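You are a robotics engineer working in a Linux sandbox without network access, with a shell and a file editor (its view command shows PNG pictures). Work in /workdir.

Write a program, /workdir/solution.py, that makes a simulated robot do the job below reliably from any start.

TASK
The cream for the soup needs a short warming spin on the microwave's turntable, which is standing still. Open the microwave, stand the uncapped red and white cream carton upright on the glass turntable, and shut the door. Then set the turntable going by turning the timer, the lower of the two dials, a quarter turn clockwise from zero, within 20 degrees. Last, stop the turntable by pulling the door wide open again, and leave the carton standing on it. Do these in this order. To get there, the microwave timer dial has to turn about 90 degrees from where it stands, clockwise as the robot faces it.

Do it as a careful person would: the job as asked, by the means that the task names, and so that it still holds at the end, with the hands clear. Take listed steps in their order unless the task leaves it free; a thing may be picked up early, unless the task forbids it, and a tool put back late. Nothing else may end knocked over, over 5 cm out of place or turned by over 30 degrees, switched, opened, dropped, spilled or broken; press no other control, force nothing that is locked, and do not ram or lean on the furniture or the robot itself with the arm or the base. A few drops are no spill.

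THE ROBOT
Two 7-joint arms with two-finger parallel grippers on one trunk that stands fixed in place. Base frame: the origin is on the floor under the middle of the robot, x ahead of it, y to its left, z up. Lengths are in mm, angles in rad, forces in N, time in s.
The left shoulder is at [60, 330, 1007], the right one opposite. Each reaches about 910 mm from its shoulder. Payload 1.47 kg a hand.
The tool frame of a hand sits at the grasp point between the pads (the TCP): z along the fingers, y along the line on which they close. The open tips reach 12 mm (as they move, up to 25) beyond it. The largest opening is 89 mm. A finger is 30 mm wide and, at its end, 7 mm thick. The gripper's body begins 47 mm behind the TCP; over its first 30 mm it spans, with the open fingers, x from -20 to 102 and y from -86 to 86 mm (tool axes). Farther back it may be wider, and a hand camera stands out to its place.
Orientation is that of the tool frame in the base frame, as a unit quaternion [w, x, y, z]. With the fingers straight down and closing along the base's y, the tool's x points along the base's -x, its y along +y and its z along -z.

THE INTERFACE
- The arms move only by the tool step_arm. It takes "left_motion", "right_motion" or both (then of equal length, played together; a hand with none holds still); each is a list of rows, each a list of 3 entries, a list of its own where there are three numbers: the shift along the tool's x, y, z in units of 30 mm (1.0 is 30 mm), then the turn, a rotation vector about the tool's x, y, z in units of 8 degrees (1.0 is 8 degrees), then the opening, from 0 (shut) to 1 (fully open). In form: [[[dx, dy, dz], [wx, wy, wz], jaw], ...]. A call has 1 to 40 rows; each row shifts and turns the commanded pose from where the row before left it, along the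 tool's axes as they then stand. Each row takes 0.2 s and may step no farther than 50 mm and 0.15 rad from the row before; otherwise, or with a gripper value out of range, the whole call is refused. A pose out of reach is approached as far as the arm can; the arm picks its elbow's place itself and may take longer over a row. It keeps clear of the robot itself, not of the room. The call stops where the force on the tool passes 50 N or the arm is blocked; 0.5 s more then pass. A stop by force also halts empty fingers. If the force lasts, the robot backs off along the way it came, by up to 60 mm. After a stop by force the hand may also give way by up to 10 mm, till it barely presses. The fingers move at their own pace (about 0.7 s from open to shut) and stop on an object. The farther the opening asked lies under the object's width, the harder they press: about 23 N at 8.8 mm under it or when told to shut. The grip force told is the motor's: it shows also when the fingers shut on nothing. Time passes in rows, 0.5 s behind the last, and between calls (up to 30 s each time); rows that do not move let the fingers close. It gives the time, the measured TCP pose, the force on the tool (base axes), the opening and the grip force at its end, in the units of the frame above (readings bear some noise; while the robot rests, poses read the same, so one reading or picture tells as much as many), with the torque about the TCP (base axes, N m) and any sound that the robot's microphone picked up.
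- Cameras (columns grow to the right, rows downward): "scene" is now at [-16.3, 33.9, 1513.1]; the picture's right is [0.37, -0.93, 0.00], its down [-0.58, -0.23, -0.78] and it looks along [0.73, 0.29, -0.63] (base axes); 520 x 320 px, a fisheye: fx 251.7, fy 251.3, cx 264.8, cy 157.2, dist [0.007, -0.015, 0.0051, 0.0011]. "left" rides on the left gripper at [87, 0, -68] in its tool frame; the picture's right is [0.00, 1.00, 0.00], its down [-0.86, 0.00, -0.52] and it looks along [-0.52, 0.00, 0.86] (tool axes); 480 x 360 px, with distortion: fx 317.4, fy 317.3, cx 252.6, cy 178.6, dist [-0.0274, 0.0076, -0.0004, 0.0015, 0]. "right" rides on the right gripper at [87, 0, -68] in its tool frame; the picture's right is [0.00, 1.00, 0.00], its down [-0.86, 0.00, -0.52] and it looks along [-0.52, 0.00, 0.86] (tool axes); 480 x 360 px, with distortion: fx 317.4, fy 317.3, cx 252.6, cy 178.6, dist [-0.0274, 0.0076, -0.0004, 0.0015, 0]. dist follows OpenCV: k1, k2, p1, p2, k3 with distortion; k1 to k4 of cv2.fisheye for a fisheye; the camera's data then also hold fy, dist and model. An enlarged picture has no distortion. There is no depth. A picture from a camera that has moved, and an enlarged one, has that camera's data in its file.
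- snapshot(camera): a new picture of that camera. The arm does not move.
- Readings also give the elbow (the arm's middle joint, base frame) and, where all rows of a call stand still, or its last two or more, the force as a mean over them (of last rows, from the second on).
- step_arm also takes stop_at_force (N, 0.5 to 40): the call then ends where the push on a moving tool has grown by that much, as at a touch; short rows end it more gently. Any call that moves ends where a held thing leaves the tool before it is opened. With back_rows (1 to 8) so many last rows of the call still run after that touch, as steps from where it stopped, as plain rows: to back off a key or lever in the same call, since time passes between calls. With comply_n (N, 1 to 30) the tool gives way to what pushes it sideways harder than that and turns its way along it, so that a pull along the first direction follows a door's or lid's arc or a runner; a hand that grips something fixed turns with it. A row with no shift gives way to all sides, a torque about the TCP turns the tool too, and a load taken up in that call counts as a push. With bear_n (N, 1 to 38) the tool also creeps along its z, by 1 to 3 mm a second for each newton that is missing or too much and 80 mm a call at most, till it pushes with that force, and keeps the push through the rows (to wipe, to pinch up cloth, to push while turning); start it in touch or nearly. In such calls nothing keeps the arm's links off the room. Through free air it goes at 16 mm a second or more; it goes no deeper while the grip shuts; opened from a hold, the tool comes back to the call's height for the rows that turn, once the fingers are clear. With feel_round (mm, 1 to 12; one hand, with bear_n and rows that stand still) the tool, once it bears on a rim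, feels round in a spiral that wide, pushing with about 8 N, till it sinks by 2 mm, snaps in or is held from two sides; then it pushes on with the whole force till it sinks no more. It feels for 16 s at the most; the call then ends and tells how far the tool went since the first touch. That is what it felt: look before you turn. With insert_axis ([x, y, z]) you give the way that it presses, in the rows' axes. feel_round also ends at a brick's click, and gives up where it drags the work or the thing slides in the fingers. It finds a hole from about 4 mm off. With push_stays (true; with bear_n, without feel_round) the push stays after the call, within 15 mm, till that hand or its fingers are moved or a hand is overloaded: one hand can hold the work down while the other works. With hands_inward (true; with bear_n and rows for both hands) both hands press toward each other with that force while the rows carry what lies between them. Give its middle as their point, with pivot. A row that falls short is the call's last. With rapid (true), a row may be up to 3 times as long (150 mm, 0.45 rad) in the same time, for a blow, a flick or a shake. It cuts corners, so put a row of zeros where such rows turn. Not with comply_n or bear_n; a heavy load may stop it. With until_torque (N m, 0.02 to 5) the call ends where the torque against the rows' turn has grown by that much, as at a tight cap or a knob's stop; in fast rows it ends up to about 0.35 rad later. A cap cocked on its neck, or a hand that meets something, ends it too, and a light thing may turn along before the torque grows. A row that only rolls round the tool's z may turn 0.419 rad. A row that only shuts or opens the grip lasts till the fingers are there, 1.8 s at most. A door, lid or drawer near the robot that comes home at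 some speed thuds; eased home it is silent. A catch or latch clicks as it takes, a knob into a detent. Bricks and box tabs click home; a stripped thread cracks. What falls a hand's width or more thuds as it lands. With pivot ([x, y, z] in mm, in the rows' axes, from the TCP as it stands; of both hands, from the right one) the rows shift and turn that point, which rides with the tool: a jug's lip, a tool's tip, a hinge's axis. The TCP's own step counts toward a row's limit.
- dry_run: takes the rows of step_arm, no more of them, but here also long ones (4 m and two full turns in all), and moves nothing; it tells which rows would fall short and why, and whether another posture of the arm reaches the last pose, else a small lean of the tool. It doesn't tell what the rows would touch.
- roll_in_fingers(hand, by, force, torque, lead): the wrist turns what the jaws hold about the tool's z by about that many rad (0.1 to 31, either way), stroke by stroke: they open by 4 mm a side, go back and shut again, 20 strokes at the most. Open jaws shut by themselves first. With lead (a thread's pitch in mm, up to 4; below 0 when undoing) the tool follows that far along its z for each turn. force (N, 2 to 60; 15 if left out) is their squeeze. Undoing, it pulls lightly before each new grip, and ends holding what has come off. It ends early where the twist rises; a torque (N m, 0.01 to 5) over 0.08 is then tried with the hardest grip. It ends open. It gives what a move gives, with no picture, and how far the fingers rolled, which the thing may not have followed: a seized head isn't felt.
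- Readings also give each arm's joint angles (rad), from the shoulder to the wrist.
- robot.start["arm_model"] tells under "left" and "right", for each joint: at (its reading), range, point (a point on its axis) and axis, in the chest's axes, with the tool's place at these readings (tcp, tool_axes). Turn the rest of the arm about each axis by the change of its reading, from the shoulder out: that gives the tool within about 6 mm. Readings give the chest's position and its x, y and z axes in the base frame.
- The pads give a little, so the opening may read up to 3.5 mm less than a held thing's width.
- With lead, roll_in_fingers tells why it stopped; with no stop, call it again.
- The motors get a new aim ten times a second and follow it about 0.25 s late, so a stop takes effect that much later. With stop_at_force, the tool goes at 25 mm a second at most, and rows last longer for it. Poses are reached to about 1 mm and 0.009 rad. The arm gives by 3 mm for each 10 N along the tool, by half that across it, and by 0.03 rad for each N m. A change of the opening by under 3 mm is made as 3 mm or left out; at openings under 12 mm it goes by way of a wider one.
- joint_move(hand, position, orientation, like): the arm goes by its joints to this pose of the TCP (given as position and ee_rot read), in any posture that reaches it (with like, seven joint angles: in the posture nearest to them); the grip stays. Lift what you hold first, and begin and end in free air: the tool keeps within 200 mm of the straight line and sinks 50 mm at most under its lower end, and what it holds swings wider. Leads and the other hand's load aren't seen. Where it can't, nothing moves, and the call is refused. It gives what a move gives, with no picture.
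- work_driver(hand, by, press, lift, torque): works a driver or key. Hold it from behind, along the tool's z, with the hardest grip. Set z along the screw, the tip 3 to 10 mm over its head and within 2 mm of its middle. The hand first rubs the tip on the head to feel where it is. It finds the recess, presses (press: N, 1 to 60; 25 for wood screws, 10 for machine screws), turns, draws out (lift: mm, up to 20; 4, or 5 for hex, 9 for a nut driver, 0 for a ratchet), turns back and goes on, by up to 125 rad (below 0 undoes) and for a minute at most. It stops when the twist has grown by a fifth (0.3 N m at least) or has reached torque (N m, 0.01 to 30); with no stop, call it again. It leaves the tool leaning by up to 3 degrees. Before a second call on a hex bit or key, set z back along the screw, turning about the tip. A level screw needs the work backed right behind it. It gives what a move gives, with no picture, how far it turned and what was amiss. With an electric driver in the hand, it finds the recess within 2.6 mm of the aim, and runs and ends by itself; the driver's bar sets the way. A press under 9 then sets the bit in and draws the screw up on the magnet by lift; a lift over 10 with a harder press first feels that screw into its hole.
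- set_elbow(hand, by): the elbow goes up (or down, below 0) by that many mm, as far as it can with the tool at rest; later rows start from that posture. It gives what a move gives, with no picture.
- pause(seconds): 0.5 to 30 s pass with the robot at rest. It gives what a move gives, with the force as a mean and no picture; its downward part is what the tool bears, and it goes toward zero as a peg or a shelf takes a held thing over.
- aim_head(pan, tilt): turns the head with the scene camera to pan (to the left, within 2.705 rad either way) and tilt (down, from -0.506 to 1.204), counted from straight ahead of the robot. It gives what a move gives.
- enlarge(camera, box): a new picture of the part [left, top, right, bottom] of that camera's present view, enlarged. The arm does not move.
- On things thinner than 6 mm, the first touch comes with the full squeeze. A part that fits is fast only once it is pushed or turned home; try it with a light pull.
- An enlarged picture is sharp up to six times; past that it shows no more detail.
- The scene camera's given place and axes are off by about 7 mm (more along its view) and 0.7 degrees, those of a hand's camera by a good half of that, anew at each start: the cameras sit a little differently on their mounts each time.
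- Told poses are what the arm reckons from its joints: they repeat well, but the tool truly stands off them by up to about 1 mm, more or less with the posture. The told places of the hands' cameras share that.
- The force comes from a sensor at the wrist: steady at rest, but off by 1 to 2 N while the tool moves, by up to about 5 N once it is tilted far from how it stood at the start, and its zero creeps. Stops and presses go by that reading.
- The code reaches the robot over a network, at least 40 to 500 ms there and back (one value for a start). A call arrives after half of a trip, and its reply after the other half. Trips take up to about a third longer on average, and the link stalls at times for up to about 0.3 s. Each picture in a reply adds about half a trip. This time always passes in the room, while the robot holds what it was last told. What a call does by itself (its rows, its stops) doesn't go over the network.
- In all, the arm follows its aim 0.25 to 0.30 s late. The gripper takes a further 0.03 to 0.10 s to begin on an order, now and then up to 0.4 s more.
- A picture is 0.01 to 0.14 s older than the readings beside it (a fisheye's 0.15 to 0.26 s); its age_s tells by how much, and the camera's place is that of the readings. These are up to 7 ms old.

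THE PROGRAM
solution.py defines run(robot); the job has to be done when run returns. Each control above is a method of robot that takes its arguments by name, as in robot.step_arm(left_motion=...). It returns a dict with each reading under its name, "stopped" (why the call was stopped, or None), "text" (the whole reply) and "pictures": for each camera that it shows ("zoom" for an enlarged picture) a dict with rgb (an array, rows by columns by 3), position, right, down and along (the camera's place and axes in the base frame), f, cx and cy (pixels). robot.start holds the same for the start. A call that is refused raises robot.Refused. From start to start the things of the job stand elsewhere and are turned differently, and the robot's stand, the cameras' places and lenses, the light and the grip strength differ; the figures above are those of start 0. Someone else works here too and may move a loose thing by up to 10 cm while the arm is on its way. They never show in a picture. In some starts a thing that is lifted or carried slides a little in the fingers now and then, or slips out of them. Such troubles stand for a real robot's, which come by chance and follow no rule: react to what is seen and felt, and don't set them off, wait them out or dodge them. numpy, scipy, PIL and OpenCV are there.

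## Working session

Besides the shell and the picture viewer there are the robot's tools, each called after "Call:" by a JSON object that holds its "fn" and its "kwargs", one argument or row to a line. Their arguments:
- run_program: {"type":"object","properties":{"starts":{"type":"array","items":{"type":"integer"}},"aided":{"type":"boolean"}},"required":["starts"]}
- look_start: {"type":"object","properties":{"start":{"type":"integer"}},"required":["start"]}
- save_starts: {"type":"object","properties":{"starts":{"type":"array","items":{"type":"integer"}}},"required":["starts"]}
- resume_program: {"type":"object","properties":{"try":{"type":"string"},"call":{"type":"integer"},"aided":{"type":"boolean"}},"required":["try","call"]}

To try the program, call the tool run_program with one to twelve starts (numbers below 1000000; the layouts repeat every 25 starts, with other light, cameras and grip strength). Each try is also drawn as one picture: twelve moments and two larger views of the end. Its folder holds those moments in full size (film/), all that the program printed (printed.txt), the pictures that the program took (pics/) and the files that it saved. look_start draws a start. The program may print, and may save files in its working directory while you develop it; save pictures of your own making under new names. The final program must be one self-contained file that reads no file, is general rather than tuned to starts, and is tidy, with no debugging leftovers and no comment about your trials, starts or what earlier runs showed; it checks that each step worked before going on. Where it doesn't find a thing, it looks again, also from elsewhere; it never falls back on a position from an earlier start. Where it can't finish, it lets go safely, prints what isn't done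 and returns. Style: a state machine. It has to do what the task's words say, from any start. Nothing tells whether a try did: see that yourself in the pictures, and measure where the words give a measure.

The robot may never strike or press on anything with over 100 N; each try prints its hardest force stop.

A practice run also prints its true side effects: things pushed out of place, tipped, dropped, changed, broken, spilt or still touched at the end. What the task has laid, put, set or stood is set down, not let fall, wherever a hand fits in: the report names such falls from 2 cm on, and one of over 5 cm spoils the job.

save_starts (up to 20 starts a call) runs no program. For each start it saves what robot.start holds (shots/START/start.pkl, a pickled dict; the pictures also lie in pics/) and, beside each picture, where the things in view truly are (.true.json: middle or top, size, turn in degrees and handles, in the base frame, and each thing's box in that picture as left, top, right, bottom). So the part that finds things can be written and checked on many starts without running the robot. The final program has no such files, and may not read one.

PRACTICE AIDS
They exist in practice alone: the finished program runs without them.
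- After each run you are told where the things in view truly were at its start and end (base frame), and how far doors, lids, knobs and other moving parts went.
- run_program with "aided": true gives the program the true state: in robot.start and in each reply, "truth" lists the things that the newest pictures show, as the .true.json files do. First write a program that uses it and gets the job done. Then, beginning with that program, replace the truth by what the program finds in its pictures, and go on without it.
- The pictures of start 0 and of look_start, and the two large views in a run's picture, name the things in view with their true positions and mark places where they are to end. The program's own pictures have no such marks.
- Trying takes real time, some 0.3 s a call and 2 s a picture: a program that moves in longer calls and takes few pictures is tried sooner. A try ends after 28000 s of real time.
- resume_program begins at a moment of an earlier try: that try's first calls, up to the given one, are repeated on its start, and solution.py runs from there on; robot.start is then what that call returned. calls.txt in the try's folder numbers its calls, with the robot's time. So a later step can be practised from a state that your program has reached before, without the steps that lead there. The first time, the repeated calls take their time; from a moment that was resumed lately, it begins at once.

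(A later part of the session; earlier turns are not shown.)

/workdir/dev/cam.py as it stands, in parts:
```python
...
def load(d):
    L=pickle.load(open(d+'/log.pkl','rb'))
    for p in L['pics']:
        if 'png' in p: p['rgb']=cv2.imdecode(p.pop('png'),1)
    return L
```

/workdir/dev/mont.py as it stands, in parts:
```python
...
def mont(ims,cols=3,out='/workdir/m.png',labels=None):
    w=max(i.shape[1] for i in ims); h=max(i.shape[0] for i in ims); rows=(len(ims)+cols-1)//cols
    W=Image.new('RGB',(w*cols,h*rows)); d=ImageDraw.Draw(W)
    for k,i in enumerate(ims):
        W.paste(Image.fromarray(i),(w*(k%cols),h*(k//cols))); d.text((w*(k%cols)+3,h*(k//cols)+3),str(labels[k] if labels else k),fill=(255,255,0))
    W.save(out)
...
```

Call:
{"fn": "run_program", "kwargs": {
  "starts": [1,2,4,5,6,7,8,10,12,15,19,20]
}}

```text
start 1: the program ran to its end; ended at 269 s after 184 calls; force stops 0; side effects: none; picture: runs/010_start1/film.png
truly, at the start (base frame, mm): microwave door middle [666.0, 36.0, 1051.0], turned to 0.0 degrees (shut 0.0, open 100.0); light cream carton middle [540.0, 327.0, 976.0], turned -39.0 degrees; microwave plate top [831.0, 28.0, 962.0], turned -90.0 degrees; microwave timer dial middle [638.0, -193.0, 1007.0], turned to 0.0 degrees (shut 0.0, open 300.0); microwave power dial middle [638.0, -193.0, 1104.0], turned to 180.0 degrees (shut 0.0, open 180.0)
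truly, at the end (base frame, mm): microwave door middle [480.0, 199.0, 1051.0], turned to 91.8 degrees (shut 0.0, open 100.0); light cream carton middle [827.0, 26.0, 1028.0], turned -7.0 degrees; microwave plate top [831.0, 28.0, 962.0], turned -89.0 degrees; microwave timer dial middle [638.0, -193.0, 1007.0], turned to 88.6 degrees (shut 0.0, open 300.0)
truly, parts that move: microwave door turns from 0 (shut) to 100 (open) degrees: 0 at the start, 0 to 92.2 on the way, 91.8 at the end; microwave timer dial turns from 0 (shut) to 300 (open) degrees: 0 at the start, 0 to 96.5 on the way, 88.6 at the end; microwave power dial turns from 0 (shut) to 180 (open) degrees: 180 at the start, 180 to 180 on the way, 180 at the end; microwave turntable turns from 0 (shut) to 90 (open) degrees: 0 at the start, 0 to 1080.7 on the way, 1080.7 at the end
Done: the carton has had its spin, and stands on the turntable behind the open door.

start 2: the program ran to its end; ended at 306 s after 185 calls; force stops 0; side effects: none; picture: runs/010_start2/film.png
truly, at the start (base frame, mm): microwave door middle [666.0, 36.0, 1051.0], turned to 0.0 degrees (shut 0.0, open 100.0); light cream carton middle [639.0, 439.0, 976.0], turned 151.0 degrees; microwave timer dial middle [638.0, -193.0, 1007.0], turned to 0.0 degrees (shut 0.0, open 300.0); microwave power dial middle [638.0, -193.0, 1104.0], turned to 180.0 degrees (shut 0.0, open 180.0)
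truly, at the end (base frame, mm): microwave door middle [480.0, 200.0, 1051.0], turned to 92.0 degrees (shut 0.0, open 100.0); light cream carton middle [832.0, 29.0, 1028.0], turned -71.0 degrees; microwave plate top [831.0, 28.0, 962.0], turned 34.0 degrees; microwave timer dial middle [638.0, -193.0, 1007.0], turned to 88.3 degrees (shut 0.0, open 300.0)
truly, parts that move: microwave door turns from 0 (shut) to 100 (open) degrees: 0 at the start, 0 to 92.1 on the way, 92 at the end; microwave timer dial turns from 0 (shut) to 300 (open) degrees: 0 at the start, 0 to 97 on the way, 88.3 at the end; microwave power dial turns from 0 (shut) to 180 (open) degrees: 180 at the start, 180 to 180 on the way, 180 at the end; microwave turntable turns from 0 (shut) to 90 (open) degrees: 0 at the start, 0 to 1204.2 on the way, 1204.2 at the end
Done: the carton has had its spin, and stands on the turntable behind the open door.

start 4: the program ran to its end; ended at 300 s after 188 calls; force stops 0; side effects: none; picture: runs/010_start4/film.png
truly, at the start (base frame, mm): microwave door middle [666.0, -64.0, 1051.0], turned to 0.0 degrees (shut 0.0, open 100.0); light cream carton middle [553.0, 220.0, 976.0], turned -31.0 degrees; microwave timer dial middle [638.0, -293.0, 1007.0], turned to 0.0 degrees (shut 0.0, open 300.0); microwave power dial middle [638.0, -293.0, 1104.0], turned to 180.0 degrees (shut 0.0, open 180.0)
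truly, at the end (base frame, mm): microwave door middle [480.0, 99.0, 1051.0], turned to 91.7 degrees (shut 0.0, open 100.0); light cream carton middle [832.0, -74.0, 1028.0], turned 110.0 degrees; microwave plate top [831.0, -72.0, 962.0], turned 37.0 degrees; microwave timer dial middle [638.0, -293.0, 1007.0], turned to 87.5 degrees (shut 0.0, open 300.0)
truly, parts that move: microwave door turns from 0 (shut) to 100 (open) degrees: 0 at the start, 0 to 92 on the way, 91.7 at the end; microwave timer dial turns from 0 (shut) to 300 (open) degrees: 0 at the start, 0 to 96.4 on the way, 87.5 at the end; microwave power dial turns from 0 (shut) to 180 (open) degrees: 180 at the start, 180 to 180 on the way, 180 at the end; microwave turntable turns from 0 (shut) to 90 (open) degrees: 0 at the start, 0 to 1207.5 on the way, 1207.5 at the end
Done: the carton has had its spin, and stands on the turntable behind the open door.

start 5: the program ran to its end; ended at 289 s after 187 calls; force stops 0; side effects: none; picture: runs/010_start5/film.png
truly, at the start (base frame, mm): microwave door middle [666.0, -64.0, 1051.0], turned to 0.0 degrees (shut 0.0, open 100.0); light cream carton middle [577.0, 292.0, 976.0], turned 69.0 degrees; microwave timer dial middle [639.0, -293.0, 1007.0], turned to 0.0 degrees (shut 0.0, open 300.0); microwave power dial middle [639.0, -293.0, 1104.0], turned to 180.0 degrees (shut 0.0, open 180.0)
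truly, at the end (base frame, mm): microwave door middle [480.0, 101.0, 1051.0], turned to 92.3 degrees (shut 0.0, open 100.0); light cream carton middle [829.0, -70.0, 1028.0], turned 147.0 degrees; microwave plate top [832.0, -72.0, 962.0], turned -18.0 degrees; microwave timer dial middle [639.0, -293.0, 1007.0], turned to 87.6 degrees (shut 0.0, open 300.0)
truly, parts that move: microwave door turns from 0 (shut) to 100 (open) degrees: 0 at the start, 0 to 92.4 on the way, 92.3 at the end; microwave timer dial turns from 0 (shut) to 300 (open) degrees: 0 at the start, 0 to 96.2 on the way, 87.6 at the end; microwave power dial turns from 0 (shut) to 180 (open) degrees: 180 at the start, 180 to 180 on the way, 180 at the end; microwave turntable turns from 0 (shut) to 90 (open) degrees: 0 at the start, 0 to 1152 on the way, 1152 at the end
Done: the carton has had its spin, and stands on the turntable behind the open door.

start 6: the program ran to its end; ended at 287 s after 213 calls; force stops 0; side effects: none; picture: runs/010_start6/film.png
truly, at the start (base frame, mm): microwave door middle [616.0, 36.0, 1051.0], turned to 0.0 degrees (shut 0.0, open 100.0); light cream carton middle [562.0, 436.0, 976.0], turned 172.0 degrees; microwave plate top [781.0, 28.0, 962.0], turned -90.0 degrees; microwave timer dial middle [588.0, -193.0, 1007.0], turned to 0.0 degrees (shut 0.0, open 300.0); microwave power dial middle [588.0, -193.0, 1104.0], turned to 180.0 degrees (shut 0.0, open 180.0)
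truly, at the end (base frame, mm): microwave door middle [430.0, 201.0, 1051.0], turned to 92.3 degrees (shut 0.0, open 100.0); light cream carton middle [783.0, 29.0, 1028.0], turned 118.0 degrees; microwave plate top [781.0, 28.0, 962.0], turned -142.0 degrees; microwave timer dial middle [588.0, -193.0, 1007.0], turned to 89.0 degrees (shut 0.0, open 300.0)
truly, parts that move: microwave door turns from 0 (shut) to 100 (open) degrees: 0 at the start, 0 to 92.5 on the way, 92.3 at the end; microwave timer dial turns from 0 (shut) to 300 (open) degrees: 0 at the start, 0 to 96.1 on the way, 89 at the end; microwave power dial turns from 0 (shut) to 180 (open) degrees: 180 at the start, 180 to 180 on the way, 180 at the end; microwave turntable turns from 0 (shut) to 90 (open) degrees: 0 at the start, 0 to 1027.9 on the way, 1027.9 at the end
Trouble in shift_carton: the carton has slipped in the fingers
Done: the carton has had its spin, and stands on the turntable behind the open door.

start 7: the program ran to its end; ended at 259 s after 183 calls; force stops 0; side effects: none; picture: runs/010_start7/film.png
truly, at the start (base frame, mm): microwave door middle [666.0, 36.0, 1051.0], turned to 0.0 degrees (shut 0.0, open 100.0); light cream carton middle [592.0, 332.0, 976.0], turned 68.0 degrees; microwave plate top [831.0, 28.0, 962.0], turned -90.0 degrees; microwave timer dial middle [638.0, -193.0, 1007.0], turned to 0.0 degrees (shut 0.0, open 300.0); microwave power dial middle [638.0, -193.0, 1104.0], turned to 180.0 degrees (shut 0.0, open 180.0)
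truly, at the end (base frame, mm): microwave door middle [480.0, 200.0, 1051.0], turned to 92.1 degrees (shut 0.0, open 100.0); light cream carton middle [830.0, 30.0, 1028.0], turned 89.0 degrees; microwave plate top [831.0, 28.0, 962.0], turned -79.0 degrees; microwave timer dial middle [638.0, -193.0, 1007.0], turned to 88.9 degrees (shut 0.0, open 300.0)
truly, parts that move: microwave door turns from 0 (shut) to 100 (open) degrees: 0 at the start, 0 to 92.1 on the way, 92.1 at the end; microwave timer dial turns from 0 (shut) to 300 (open) degrees: 0 at the start, 0 to 96.8 on the way, 88.9 at the end; microwave power dial turns from 0 (shut) to 180 (open) degrees: 180 at the start, 180 to 180 on the way, 180 at the end; microwave turntable turns from 0 (shut) to 90 (open) degrees: 0 at the start, 0 to 1091.3 on the way, 1091.3 at the end
Done: the carton has had its spin, and stands on the turntable behind the open door.

start 8: the program ran to its end; ended at 241 s after 181 calls; force stops 0; side effects: none; picture: runs/010_start8/film.png
truly, at the start (base frame, mm): microwave door middle [616.0, 36.0, 1051.0], turned to 0.0 degrees (shut 0.0, open 100.0); light cream carton middle [463.0, 317.0, 976.0], turned 157.0 degrees; microwave timer dial middle [589.0, -193.0, 1007.0], turned to 0.0 degrees (shut 0.0, open 300.0); microwave power dial middle [589.0, -193.0, 1104.0], turned to 180.0 degrees (shut 0.0, open 180.0)
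truly, at the end (base frame, mm): microwave door middle [430.0, 199.0, 1051.0], turned to 91.6 degrees (shut 0.0, open 100.0); light cream carton middle [777.0, 23.0, 1028.0], turned 56.0 degrees; microwave plate top [781.0, 28.0, 962.0], turned 163.0 degrees; microwave timer dial middle [589.0, -193.0, 1007.0], turned to 89.4 degrees (shut 0.0, open 300.0)
truly, parts that move: microwave door turns from 0 (shut) to 100 (open) degrees: 0 at the start, 0 to 92.1 on the way, 91.6 at the end; microwave timer dial turns from 0 (shut) to 300 (open) degrees: 0 at the start, 0 to 96.2 on the way, 89.4 at the end; microwave power dial turns from 0 (shut) to 180 (open) degrees: 180 at the start, 180 to 180 on the way, 180 at the end; microwave turntable turns from 0 (shut) to 90 (open) degrees: 0 at the start, 0 to 972.5 on the way, 972.5 at the end
Trouble in shift_carton: the carton has slipped in the fingers
Done: the carton has had its spin, and stands on the turntable behind the open door.

start 10: the program ran to its end; ended at 353 s after 238 calls; force stops 0; side effects: none; picture: runs/010_start10/film.png
truly, at the start (base frame, mm): microwave door middle [616.0, -14.0, 1051.0], turned to 0.0 degrees (shut 0.0, open 100.0); light cream carton middle [486.0, 304.0, 976.0], turned 158.0 degrees; microwave timer dial middle [589.0, -243.0, 1007.0], turned to 0.0 degrees (shut 0.0, open 300.0); microwave power dial middle [589.0, -243.0, 1104.0], turned to 180.0 degrees (shut 0.0, open 180.0)
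truly, at the end (base frame, mm): microwave door middle [430.0, 150.0, 1051.0], turned to 91.8 degrees (shut 0.0, open 100.0); light cream carton middle [779.0, -25.0, 1028.0], turned -101.0 degrees; microwave plate top [782.0, -22.0, 962.0], turned 5.0 degrees; microwave timer dial middle [589.0, -243.0, 1007.0], turned to 88.7 degrees (shut 0.0, open 300.0)
truly, parts that move: microwave door turns from 0 (shut) to 100 (open) degrees: 0 at the start, 0 to 91.8 on the way, 91.8 at the end; microwave timer dial turns from 0 (shut) to 300 (open) degrees: 0 at the start, 0 to 97.5 on the way, 88.7 at the end; microwave power dial turns from 0 (shut) to 180 (open) degrees: 180 at the start, 180 to 180 on the way, 180 at the end; microwave turntable turns from 0 (shut) to 90 (open) degrees: 0 at the start, 0 to 1175.2 on the way, 1175.2 at the end
Trouble in shift_carton: the carton has slipped in the fingers
Trouble in shift_carton: the carton has slipped in the fingers
Done: the carton has had its spin, and stands on the turntable behind the open door.

start 12: the program ran to its end; ended at 290 s after 209 calls; force stops 0; side effects: none; picture: runs/010_start12/film.png
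truly, at the start (base frame, mm): microwave door middle [496.0, -446.0, 1051.0], turned to 0.0 degrees (shut 0.0, open 100.0); light cream carton middle [612.0, -166.0, 976.0], turned -20.0 degrees; microwave timer dial middle [314.0, -588.0, 1007.0], turned to 0.0 degrees (shut 0.0, open 300.0); microwave power dial middle [314.0, -588.0, 1104.0], turned to 180.0 degrees (shut 0.0, open 180.0)
truly, at the end (base frame, mm): microwave door middle [480.0, -199.0, 1051.0], turned to 91.5 degrees (shut 0.0, open 100.0); light cream carton middle [604.0, -568.0, 1028.0], turned -1.0 degrees; microwave plate top [607.0, -569.0, 962.0], turned -77.0 degrees; microwave timer dial middle [314.0, -588.0, 1007.0], turned to 88.2 degrees (shut 0.0, open 300.0); microwave power dial middle [314.0, -588.0, 1104.0], turned to 180.0 degrees (shut 0.0, open 180.0)
truly, parts that move: microwave door turns from 0 (shut) to 100 (open) degrees: 0 at the start, 0 to 92.2 on the way, 91.5 at the end; microwave timer dial turns from 0 (shut) to 300 (open) degrees: 0 at the start, 0 to 96.5 on the way, 88.2 at the end; microwave power dial turns from 0 (shut) to 180 (open) degrees: 180 at the start, 180 to 180 on the way, 180 at the end; microwave turntable turns from 0 (shut) to 90 (open) degrees: 0 at the start, -0.4 to 1137.8 on the way, 1137.8 at the end; left sink counter cupboard door turns from 0 (shut) to 94 (open) degrees: 0 at the start, 0 to 0 on the way, 0 at the end
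Trouble in open_door: joint_move was refused: it found no way there; nothing moved
Done: the carton has had its spin, and stands on the turntable behind the open door.

start 15: the program ran to its end; ended at 160 s after 51 calls; force stops 0; side effects: none; picture: runs/010_start15/film.png
truly, at the start (base frame, mm): microwave door middle [666.0, -64.0, 1051.0], turned to 0.0 degrees (shut 0.0, open 100.0); light cream carton middle [527.0, 385.0, 976.0], turned 7.0 degrees; microwave plate top [831.0, -72.0, 962.0], turned -90.0 degrees; microwave timer dial middle [638.0, -293.0, 1007.0], turned to 0.0 degrees (shut 0.0, open 300.0); microwave power dial middle [638.0, -293.0, 1104.0], turned to 180.0 degrees (shut 0.0, open 180.0)
truly, at the end (base frame, mm): microwave door middle [666.0, -64.0, 1051.0], turned to 0.0 degrees (shut 0.0, open 100.0); light cream carton middle [527.0, 385.0, 976.0], turned 7.0 degrees; microwave timer dial middle [638.0, -293.0, 1007.0], turned to 0.0 degrees (shut 0.0, open 300.0)
truly, parts that move: microwave door turns from 0 (shut) to 100 (open) degrees: 0 at the start, 0 to 0 on the way, 0 at the end; microwave timer dial turns from 0 (shut) to 300 (open) degrees: 0 at the start, 0 to 0 on the way, 0 at the end; microwave power dial turns from 0 (shut) to 180 (open) degrees: 180 at the start, 180 to 180 on the way, 180 at the end; microwave turntable turns from 0 (shut) to 90 (open) degrees: 0 at the start, 0 to 0 on the way, 0 at the end
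Trouble in shift_carton: no clear path was found
Trouble in shift_carton: no clear path was found
Trouble in shift_carton: no clear path was found
Trouble in shift_carton: no clear path was found
Trouble in shift_carton: no clear path was found
Not done: stand the carton on the turntable; shut the door and set the timer; pull the door wide open again.

start 19: the program ran to its end; ended at 242 s after 179 calls; force stops 0; side effects: none; picture: runs/010_start19/film.png
truly, at the start (base frame, mm): microwave door middle [461.0, -481.0, 1051.0], turned to 0.0 degrees (shut 0.0, open 100.0); light cream carton middle [609.0, -98.0, 976.0], turned 94.0 degrees; microwave timer dial middle [279.0, -624.0, 1007.0], turned to 0.0 degrees (shut 0.0, open 300.0); microwave power dial middle [279.0, -624.0, 1104.0], turned to 180.0 degrees (shut 0.0, open 180.0)
truly, at the end (base frame, mm): microwave door middle [444.0, -234.0, 1051.0], turned to 91.6 degrees (shut 0.0, open 100.0); light cream carton middle [568.0, -621.0, 1028.0], turned -152.0 degrees; microwave plate top [572.0, -604.0, 962.0], turned -5.0 degrees; microwave timer dial middle [279.0, -624.0, 1007.0], turned to 89.8 degrees (shut 0.0, open 300.0); microwave power dial middle [279.0, -624.0, 1104.0], turned to 180.0 degrees (shut 0.0, open 180.0)
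truly, parts that move: microwave door turns from 0 (shut) to 100 (open) degrees: 0 at the start, 0 to 91.8 on the way, 91.6 at the end; microwave timer dial turns from 0 (shut) to 300 (open) degrees: 0 at the start, 0 to 96 on the way, 89.8 at the end; microwave power dial turns from 0 (shut) to 180 (open) degrees: 180 at the start, 180 to 180 on the way, 180 at the end; microwave turntable turns from 0 (shut) to 90 (open) degrees: 0 at the start, 0 to 850.4 on the way, 850.4 at the end
Trouble in check: joint_move was refused: it found no way there; nothing moved
Done: the carton has had its spin, and stands on the turntable behind the open door.

start 20: the program ran to its end; ended at 296 s after 215 calls; force stops 0; side effects: none; picture: runs/010_start20/film.png
truly, at the start (base frame, mm): microwave door middle [461.0, -481.0, 1051.0], turned to 0.0 degrees (shut 0.0, open 100.0); light cream carton middle [519.0, -198.0, 976.0], turned -133.0 degrees; microwave plate top [572.0, -604.0, 962.0], turned -135.0 degrees; microwave timer dial middle [279.0, -624.0, 1007.0], turned to 0.0 degrees (shut 0.0, open 300.0); microwave turntable middle [572.0, -604.0, 958.0], turned to 0.0 degrees (shut 0.0, open 90.0)
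truly, at the end (base frame, mm): microwave door middle [446.0, -233.0, 1051.0], turned to 92.2 degrees (shut 0.0, open 100.0); light cream carton middle [591.0, -581.0, 1028.0], turned 82.0 degrees; microwave plate top [572.0, -604.0, 962.0], turned 139.0 degrees; microwave timer dial middle [279.0, -624.0, 1007.0], turned to 89.6 degrees (shut 0.0, open 300.0); microwave power dial middle [279.0, -624.0, 1104.0], turned to 180.0 degrees (shut 0.0, open 180.0)
truly, parts that move: microwave door turns from 0 (shut) to 100 (open) degrees: 0 at the start, 0 to 92.2 on the way, 92.2 at the end; microwave timer dial turns from 0 (shut) to 300 (open) degrees: 0 at the start, 0 to 96.8 on the way, 89.6 at the end; microwave turntable turns from 0 (shut) to 90 (open) degrees: 0 at the start, 0 to 993.6 on the way, 993.6 at the end; microwave power dial turns from 0 (shut) to 180 (open) degrees: 180 at the start, 180 to 180 on the way, 180 at the end
Trouble in shift_carton: the carton has slipped in the fingers
Done: the carton has had its spin, and stands on the turntable behind the open door.
```

```bash
cd /workdir; head -50 runs/010_start15/debug.txt | cut -c1-200; for s in 6 8 10 20; do echo "--- $s"; grep -n -B9 -A6 "slipped" runs/010_start$s/debug.txt | cut -c1-200; done
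```

```text
   0.0 == find_oven
   2.3     route #-1 left 2
   5.6     route #-1 right 2
  10.9     learn #2 True scene  ([652.8 106.  913.7] 0.9) [-0.    0.21  0.5   0.   -0.12  0.15]
  10.9     learn #3 True left fingers ([652.8 106.  913.7] 0.9) [-0.43 -3.75 -1.33  0.07  0.04 -0.03]
  10.9     learn #4 True right fingers ([652.8 106.  913.7] 0.9) [-0.78 -2.77  6.91  0.04  0.02 -0.02]
  10.9 == check
  12.9     door_scores #6 0 0.87
  14.3     standing_cartons #7 [[([528.1 383.9 911.7] 6.9), 0.38], [([522.4 381.5 914.8] 111.6), 0.21], [([780.3 361.  917.7] 24.0), 0.16]]
  14.3     standing_cartons #8 [[([521.9 379.2 914.6] 6.6), 0.80]]
  14.3     carton_at #8 ([-126.5  275.2    0. ] 5.7)
  14.3 == measure_oven
  14.3     plan #8 ViewPath right m1.40 [ -0.  15. 340.  38. -26.]
  14.3     route #8 right 2
  20.9     learn #9 True right  ([652.4 107.7 910.4] -0.0) [-1.21 -2.78  6.93  0.02  0.17 -0.15]
  23.2     learn #10 True right  ([652.1 108.5 910.4] 0.1) [-1.57 -2.92  7.02 -0.07  0.34 -0.18]
  23.2 == shift_carton
  23.2     plan #10 LoadPath right m1.00 [ -32.    2. -153. -290.  -31. -234.  -29.  178.   -7.]
  23.2     plan #10 None
  23.2     plan #10 LoadPath right m1.00 [ -32.    2. -165. -287.  -31. -227.  -24.  179.  -16.]
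  23.2     plan #10 None
  23.2     plan #10 LoadPath right m1.00 [ -37.    2. -136. -279.  -34. -235.  -33.  179.  -16.]
  23.2     plan #10 None
  23.2     plan #10 LoadPath right m1.00 [ -29.    2. -131. -279.  -28. -230.  -23.  179.  -15.]
  23.2     plan #10 None
  23.2 PRINT Trouble in shift_carton: no clear path was found
  23.2 == let_go
  23.2 == check
  23.2     route #10 right 2
  58.4     door_scores #12 0 0.89
  59.8     standing_cartons #13 [[([528.3 388.4 909.6] 7.8), 0.38], [([528.9 389.  908.7] 96.0), 0.21], [([783.  364.5 913.6] 25.8), 0.16]]
  59.8     standing_cartons #14 [[([524.8 384.8 910.5] 5.4), 0.79]]
  59.8     carton_at #14 ([-127.   276.5    0. ] 5.3)
  59.8 == shift_carton
  59.8     plan #14 LoadPath right m1.00 [ -29.    1. -130. -265.  -22. -200.  -21.  179.  -16.]
  59.8     plan #14 None
  59.8     plan #14 LoadPath right m1.00 [ -29.    1. -130. -266.  -26. -198.  -20.  179.  -16.]
  59.8     plan #14 None
  59.8     plan #14 LoadPath right m1.00 [ -37.    1. -150. -269.  -35. -198.  -19.  179.  -15.]
  59.8     plan #14 None
  59.8     plan #14 LoadPath right m1.00 [ -30.    1. -151. -263.  -20. -191.  -15.  178.  -15.]
  59.8     plan #14 None
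  59.8 PRINT Trouble in shift_carton: no clear path was found
  59.8 == let_go
  59.8 == check
  91.6     door_scores #16 0 0.89
  93.1     standing_cartons #17 [[([528.6 388.4 910.1] 8.4), 0.38], [([527.6 388.4 909.7] 96.6), 0.21], [([787.7 366.6 910.7] 26.1), 0.16]]
  93.1     standing_cartons #18 [[([526.3 386.  909. ] 5.4), 0.78]]
  93.1     carton_at #18 ([-125.5  277.7    0. ] 5.3)
  93.1 == shift_carton
--- 6
27-  35.9     standing_cartons #11 [[([560.6 431.6 910.7] 171.9), 0.99]]
28-  35.9     carton_at #11 ([-40.7 222.4   0. ] 171.7)
29-  37.5     learn #12 False left fingers ([602.1 209.3 917.5] 0.2) [0. 0. 0. 0. 0. 0.]
30-  37.5     standing_cartons #12 [[([560.6 431.6 910.7] 172.2), 0.98]]
31-  37.5     carton_at #12 ([-40.7 222.4   0. ] 172.0)
32-  39.1     learn #13 False left fingers ([602.1 209.3 917.5] 0.2) [0. 0. 0. 0. 0. 0.]
33-  39.1     standing_cartons #13 [[([561.6 430.7 910.7] -8.4), 0.83]]
34-  39.1     carton_at #13 ([-39.6 221.5   0. ] -8.6)
35-  45.0     carton_sag #14 [12.71, 0.89]
36:  45.0 PRINT Trouble in shift_carton: the carton has slipped in the fingers
37-  45.0 == let_go
38-  47.6    step left stopped in row 9 (left hand): the force on the tool changed  [442.3, 340.0, 1015.5] [0.4, -0.4, 0.8] 54.4 
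39-  51.0 == check
40-  51.0     route #14 left 2
41-  57.2     door_scores #16 0 0.67
42-  58.5     standing_cartons #17 [[([444.3 343.4 916.4] 169.5), 0.50], [([444.6 343.7 915.5] 78.3), 0.24], [([742.1 444.3 920.3] 27.3), 0.16]]
--- 8
24-  37.5     standing_cartons #11 [[([463.1 316.3 912.2] 156.9), 0.98]]
25-  37.5     carton_at #11 ([-139.   107.7    0. ] 156.7)
26-  38.8     standing_cartons #12 [[([462.7 316.3 911.8] 156.9), 0.96]]
27-  38.8     carton_at #12 ([-139.5  107.7    0. ] 156.7)
28-  40.2     standing_cartons #13 [[([462.7 316.3 911.2] 156.6), 0.96]]
29-  40.2     carton_at #13 ([-139.5  107.7    0. ] 156.4)
30-  44.9     carton_sag #14 [2.69, 0.96]
31-  49.0     carton_sag #15 [6.75, 0.86]
32-  51.5     carton_sag #16 [12.51, 0.95]
33:  51.5 PRINT Trouble in shift_carton: the carton has slipped in the fingers
34-  51.5 == let_go
35-  53.9    step left stopped in row 9 (left hand): the force on the tool changed  [429.4, -157.0, 1018.7] [0.5, -0.8, 0.4] 54.3 
36-  57.4 == check
37-  57.4     route #16 left 2
38-  59.4    JOINT ERR 0.20 left [ 0.55  0.35  0.2   1.28  0.55  1.39 -1.42] [ 0.71 -0.04 -0.02  1.31  0.18  1.75 -1.67] [ 0.5  -0.04  0.17  1.31  0.19  1.75 -1.68]
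39-  62.9     door_scores #18 0 0.83
--- 10
20-  26.8     route #10 right 2
21-  37.1     route #10 left 2
22-  44.0     standing_cartons #11 [[([484.7 304.2 911.8] 158.4), 0.99]]
23-  44.0     carton_at #11 ([-116.1  147.1    0. ] 158.3)
24-  45.8     standing_cartons #12 [[([484.7 304.2 910.9] 158.4), 0.97]]
25-  45.8     carton_at #12 ([-116.1  147.1    0. ] 158.3)
26-  47.6     standing_cartons #13 [[([484.7 304.7 910.8] 157.8), 0.96]]
27-  47.6     carton_at #13 ([-116.1  147.5    0. ] 157.7)
28-  54.1     carton_sag #14 [20.56, 0.90]
29:  54.1 PRINT Trouble in shift_carton: the carton has slipped in the fingers
30-  54.1 == let_go
31-  55.7    step left stopped in row 3 (left hand): the force on the tool changed  [442.3, 226.3, 1023.7] [0.8, 0.4, 0.7] 54.3 
32-  59.4 == check
33-  59.4     route #14 left 2
34-  64.0     door_scores #16 0 0.74
35-  65.9     standing_cartons #17 [[([452.9 252.1 911.1] 156.0), 0.47], [([455.3 253.9 907.9] 75.6), 0.25], [([749.1 407.  909.3] 29.4), 0.16]]
--
41-  65.9     route #18 left 2
42-  76.6     standing_cartons #19 [[([452.3 252.7 911.8] 156.6), 0.99]]
43-  76.6     carton_at #19 ([-148.6   95.6    0. ] 156.5)
44-  78.5     standing_cartons #20 [[([452.3 252.7 910.3] 156.6), 0.97]]
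45-  78.5     carton_at #20 ([-148.6   95.6    0. ] 156.5)
46-  80.3     standing_cartons #21 [[([452.6 252.7 910.3] 156.6), 0.94]]
47-  80.3     carton_at #21 ([-148.3   95.6    0. ] 156.5)
48-  85.9     carton_sag #22 [2.49, 0.98]
49-  90.4     carton_sag #23 [26.38, 0.74]
50:  90.4 PRINT Trouble in shift_carton: the carton has slipped in the fingers
51-  90.4 == let_go
52-  92.3    step left stopped in row 3 (left hand): the force on the tool changed  [443.5, -93.3, 1024.3] [0.5, 0.1, -1.9] 55.1 
53-  96.0 == check
54-  96.0     route #23 left 2
55- 102.2     door_scores #25 0 0.74
56- 104.1     standing_cartons #26 [[([461.5 -34.7 907.7] 162.0), 0.60], [([458.6 -34.1 909.3] 76.2), 0.32], [([747.2 -31.5 908.6] 10.8), 0.17]]
--- 20
20-  30.0     route #10 right 2
21-  41.7     route #10 left 2
22-  49.5     standing_cartons #11 [[([ 519.8 -195.9  912.2] 47.4), 0.97]]
23-  49.5     carton_at #11 ([-146.4   71.3    0. ] 92.5)
24-  51.1     standing_cartons #12 [[([ 520.1 -196.2  911.1] 47.4), 0.96]]
25-  51.1     carton_at #12 ([-146.    71.3    0. ] 92.5)
26-  52.6     standing_cartons #13 [[([ 520.4 -196.2  910.3] 47.4), 0.96]]
27-  52.6     carton_at #13 ([-145.7   71.5    0. ] 92.5)
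28-  58.2     carton_sag #14 [24.60, 0.84]
29:  58.2 PRINT Trouble in shift_carton: the carton has slipped in the fingers
30-  58.2 == let_go
31-  59.7    step left stopped in row 4 (left hand): the force on the tool changed  [509.8, -187.8, 1024.0] [0.5, 0.2, 1.7] 54.4 
32-  63.3 == check
33-  63.3     route #14 left 2
34-  70.9     door_scores #16 0 0.90
35-  72.2     standing_cartons #17 [[([ 515.8 -190.9  909.4] 43.8), 0.50], [([ 515.8 -190.6  909.3] 138.9), 0.24], [([ 430.4 -165.5  910.5] -10.5), 0.20]]
```

```bash
cd /workdir && cat dev/vh.py dev/mont.py; grep -h "carton_sag" runs/010_*/debug.txt | awk '{print $4,$5}' | tr '\n' ' '; echo; grep -h "plan #" runs/010_*/debug.txt | awk '{print $4,$5,$6}' | sort | awk '{k=$1" "$2; a[k]=a[k]" "$3} END{for(k in a) print k,a[k]}'; grep -c "JOINT ERR" runs/010_*/debug.txt
```

```text
import sys,glob,pickle,time,json; sys.path.insert(0,'/workdir/dev')
from cam import load
from mont import mont
from scipy.ndimage import map_coordinates, gaussian_filter1d
exec(open('/workdir/dev/p1_geom.py').read())
np.set_printoptions(precision=2,suppress=True,linewidth=220)
def runs(pat='runs/00[78]_*'):
    for d in sorted(glob.glob('/workdir/'+pat)):
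        L=load(d); L['name']=d.split('/')[-1]; s=L['start']; arms={h:Arm(s,h) for h in HANDS}
        L['err']={c:np.zeros(6) for c in('scene','left','right')}; L['views']=[]
        for p in L['pics']:
            st=p['state']; balls=np.concatenate([arms[h].balls(np.array(st[h+'_joint angles']),st[h+'_finger_gap'])[0] for h in HANDS])
            if p.get('box') is None: mount=np.array([p[a] for a in('right','down','along')]).T
            v=View(p,p['cam'],mount,L['err'][p['cam']],balls); v.tag=p['tag']; v.T={t['name']:t for t in p.get('truth') or []}; L['views'].append(v)
        if 'truth' in s:
            T={t['name']:t for t in s['truth']}; ax=T['microwave timer dial']['axis']
            L['oven']=Place(np.array(T['microwave door']['pivot'][:2]+[910.]),np.round(np.arctan2(ax[1],ax[0])/DEG/5)*5*DEG)
        yield L
def draw(v,sets):
    im=np.ascontiguousarray(v.picture['rgb']).copy()
    for uv,col in sets:
        for u in uv:
            if np.isfinite(u).all() and np.abs(u).max()<3000: cv2.circle(im,(int(u[0]*16),int(u[1]*16)),16,col,-1,cv2.LINE_AA,4)
    return im
def shots():
    for i in range(25):
        s=pickle.load(open(f'/workdir/shots/{i}/start.pkl','rb')); T={t['name']:t for t in json.load(open(f'/workdir/shots/{i}/pics/000_scene.true.json'))['things']}
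        arms={h:Arm(s,h) for h in HANDS}; balls=np.concatenate([arms[h].balls(np.array(s[h+'_joint angles']),89)[0] for h in HANDS])
        er={c:np.zeros(6) for c in('scene','left','right')}
        V={c:View(p,c,np.array([p[a] for a in('right','down','along')]).T,er[c],balls) for c,p in s['pictures'].items()}
        ax=T['microwave timer dial']['axis']
        yield i,V,er,Place(np.array(T['microwave door']['pivot'][:2]+[910.]),np.round(np.arctan2(ax[1],ax[0])/DEG/5)*5*DEG),T
def fit(view,oven,errors,kept,reaches):
    for reach in reaches:
        new=[trace(view,e,oven,reach) for e in FRONT]
        oven,er=adjust(kept+new,oven,errors,reach/8)
        for c in er: errors[c][:]=er[c]
    good=sum((np.abs(t.misses(oven))<2).sum() for t in new); return oven,new,int(good),sum(t.sought for t in new)
def dif(o,t): return np.r_[t.inner(o.outer([0,-320,0]))-[0,-320,0],(o.yaw-t.yaw)/DEG]
def tool(v):
    a=31.3*DEG; C=np.array([[0,1,0],[-np.cos(a),0,-np.sin(a)],[-np.sin(a),0,np.cos(a)]]).T
    R=v.axes@C.T; return R,v.picture['position']-R@[86.7,0,-67.3]
def calib(L):
    V=L['views']; er=L['err']; o,kept,good,n=fit(V[2],L['oven'],er,[],(25,10,4))
    for h in HANDS:
        for v in [v for v in V if v.camera==h and v.tag in('shift0','load0','view') and v.picture['state'][h+'_finger_gap']>88.4][:1]:
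            for reach in(8,3,1.5):
                new=[trace(v,FINGERS.moved(*tool(v)),None,reach)]; o,e=adjust(kept+new,o,er,reach/3)
                for c in er: er[c][:]=e[c]
            kept+=new
    for v in V:
        if v.tag=='view': o,new,good,n=fit(v,o,er,kept,(25,10,4)); kept+=new
    return o
def truec(v):
    c=v.T.get('light cream carton')
    return c and Place(np.array(c['centre'][:2]+[c['foot_top_z'][0]]),c['yaw']*DEG)
import sys,pickle,numpy as np
from PIL import Image, ImageDraw
def mont(ims,cols=3,out='/workdir/m.png',labels=None):
    w=max(i.shape[1] for i in ims); h=max(i.shape[0] for i in ims); rows=(len(ims)+cols-1)//cols
    W=Image.new('RGB',(w*cols,h*rows)); d=ImageDraw.Draw(W)
    for k,i in enumerate(ims):
        W.paste(Image.fromarray(i),(w*(k%cols),h*(k//cols))); d.text((w*(k%cols)+3,h*(k//cols)+3),str(labels[k] if labels else k),fill=(255,255,0))
    W.save(out)
if __name__=='__main__':
    from cam import load; L=load(sys.argv[1]); idx=[int(a) for a in sys.argv[2:]] or range(len(L['pics']))
    mont([L['pics'][i]['rgb'] for i in idx],labels=[f"{i} {L['pics'][i].get('tag','')}" for i in idx],cols=3 if len(idx)>4 else 2 if len(idx)>1 else 1)
[2.72, 0.90] [3.57, 0.89] [3.62, 0.89] [0.90, 0.64] [0.40, 0.68] [0.50, 0.81] [20.56, 0.90] [2.49, 0.98] [26.38, 0.74] [2.49, 0.95] [2.81, 0.96] [1.67, 0.95] [-0.12, 0.65] [-0.67, 0.64] [-0.76, 0.70] [2.45, 0.86] [2.56, 0.90] [2.22, 0.89] [-0.50, 0.73] [-0.72, 0.58] [-0.72, 0.76] [0.63, 0.91] [1.82, 0.90] [2.52, 0.90] [1.18, 0.55] [1.45, 0.55] [1.22, 0.59] [3.95, 0.84] [7.30, 0.85] [6.31, 0.85] [4.56, 0.73] [4.44, 0.65] [4.28, 0.78] [24.60, 0.84] [1.89, 0.96] [6.60, 0.83] [6.76, 0.83] [0.54, 0.77] [0.33, 0.75] [0.70, 0.77] [0.67, 0.91] [1.41, 0.90] [1.33, 0.90] [-0.26, 0.63] [0.14, 0.69] [-0.36, 0.78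] [-0.01, 0.94] [1.98, 0.82] [0.08, 0.92] [1.35, 0.52] [1.71, 0.54] [1.48, 0.52] [12.71, 0.89] [8.91, 0.90] [10.73, 0.89] [10.41, 0.89] [1.61, 0.67] [1.92, 0.61] [1.85, 0.74] [-2.24, 0.93] [-1.52, 0.97] [5.30, 0.86] [0.54, 0.52] [0.69, 0.52] [0.74, 0.62] [2.69, 0.96] [6.75, 0.86] [12.51, 0.95] [0.70, 0.71] [7.93, 0.76] [8.28, 0.82] 
LoadPath right  m0.69 m0.70 m0.76 m0.80 m0.81 m0.93 m0.97 m1.00 m1.00 m1.00 m1.00 m1.00 m1.00 m1.00 m1.00 m1.00 m1.00 m1.00 m1.00 m1.00 m1.00 m1.00 m1.00 m1.00 m1.00 m1.00 m1.00 m1.00 m1.00 m1.00 m1.00 m1.00 m1.00 m1.00 m1.00 m1.00 m1.00 m1.00 m1.00 m1.00 m1.00 m1.00 m1.00 m1.00 m1.00 m1.00
None                      
DialPath right  m1.00 m1.00 m1.00 m1.01 m1.01 m1.01 m1.01 m1.01 m1.10 m1.11 m1.11
ViewPath right  m1.40 m1.40 m1.40 m1.40 m1.40 m1.40 m1.40 m1.40 m1.40 m1.40 m1.40 m1.40
ShiftPath left  m0.91 m0.98 m1.05 m1.07 m1.15 m1.15 m1.15 m1.15 m1.15 m1.15 m1.15 m1.15 m1.15 m1.15 m1.15
DoorPath left  m0.97 m0.99 m1.09 m1.15 m1.39 m1.39 m1.40 m1.40 m1.40 m1.40 m1.40 m1.40 m1.40 m1.40 m1.40 m1.40 m1.40 m1.40 m1.40 m1.40 m1.40 m1.40 m1.40 m1.40 m1.40 m1.40 m1.40 m1.40
DoorPath right  m1.18 m1.20 m1.20 m1.24 m1.29 m1.29
runs/010_start1/debug.txt:3
runs/010_start10/debug.txt:1
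runs/010_start12/debug.txt:3
runs/010_start15/debug.txt:0
runs/010_start19/debug.txt:3
runs/010_start2/debug.txt:2
runs/010_start20/debug.txt:1
runs/010_start4/debug.txt:2
runs/010_start5/debug.txt:0
runs/010_start6/debug.txt:1
runs/010_start7/debug.txt:1
runs/010_start8/debug.txt:3
```

```bash
cd /workdir && cat > dev/sl.py <<'E'
import sys; sys.path.insert(0,'/workdir/dev')
from cam import load
from mont import mont
ims=[];lab=[]
for a in sys.argv[1:]:
    d,idx=a.split(':'); L=load('runs/'+d)
    for i in idx.split(','): ims.append(L['pics'][int(i)]['rgb']); lab.append(d+' '+i+' '+L['pics'][int(i)]['tag'])
mont(ims,cols=3,labels=lab)
E
python3 dev/sl.py 010_start10:13,14,23 010_start20:13,14 010_start6:14 010_start8:14,15,16; grep -h "ShiftPath" runs/010_start{1,2,4,5,6,7,8,10,12,19,20}/debug.txt
```

```text
  25.8     plan #10 ShiftPath left m1.15 [-39.  54.  25.   2.  29.]
  32.4     plan #10 ShiftPath left m1.15 [-29.  54.  10.  27.  20.]
  25.1     plan #10 ShiftPath left m1.15 [-32.  54.  -7.  21.  26.]
  27.0     plan #10 ShiftPath left m1.15 [-20.  54. -12.  22.  16.]
  20.1     plan #10 ShiftPath left m1.15 [ -9.  54. -18.  13.  22.]
  58.5     plan #18 ShiftPath left m1.15 [-11.  54.  -4.  13.  15.]
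  22.7     plan #10 ShiftPath left m1.15 [-21.  54.  -3.   4.  25.]
  21.8     plan #10 ShiftPath left m1.15 [-113.   54.   -7.    1.   25.]
  26.8     plan #10 ShiftPath left m1.15 [-113.   54.   -7.   12.    8.]
  65.9     plan #18 ShiftPath left m1.15 [-114.   54.   -1.    7.   15.]
 104.1     plan #27 ShiftPath left m1.15 [-108.   54.   -7.    7.   21.]
  31.2     plan #10 ShiftPath left m1.07 [ 24.  51. -78.  20.  26.]
  21.9     plan #10 ShiftPath left m0.98 [-41.  51.  13.  34.  29.]
  30.0     plan #10 ShiftPath left m1.05 [  3.  52. -38.  18.  29.]
  72.2     plan #18 ShiftPath left m0.91 [ -2.  51. -19.  19.  26.]
```

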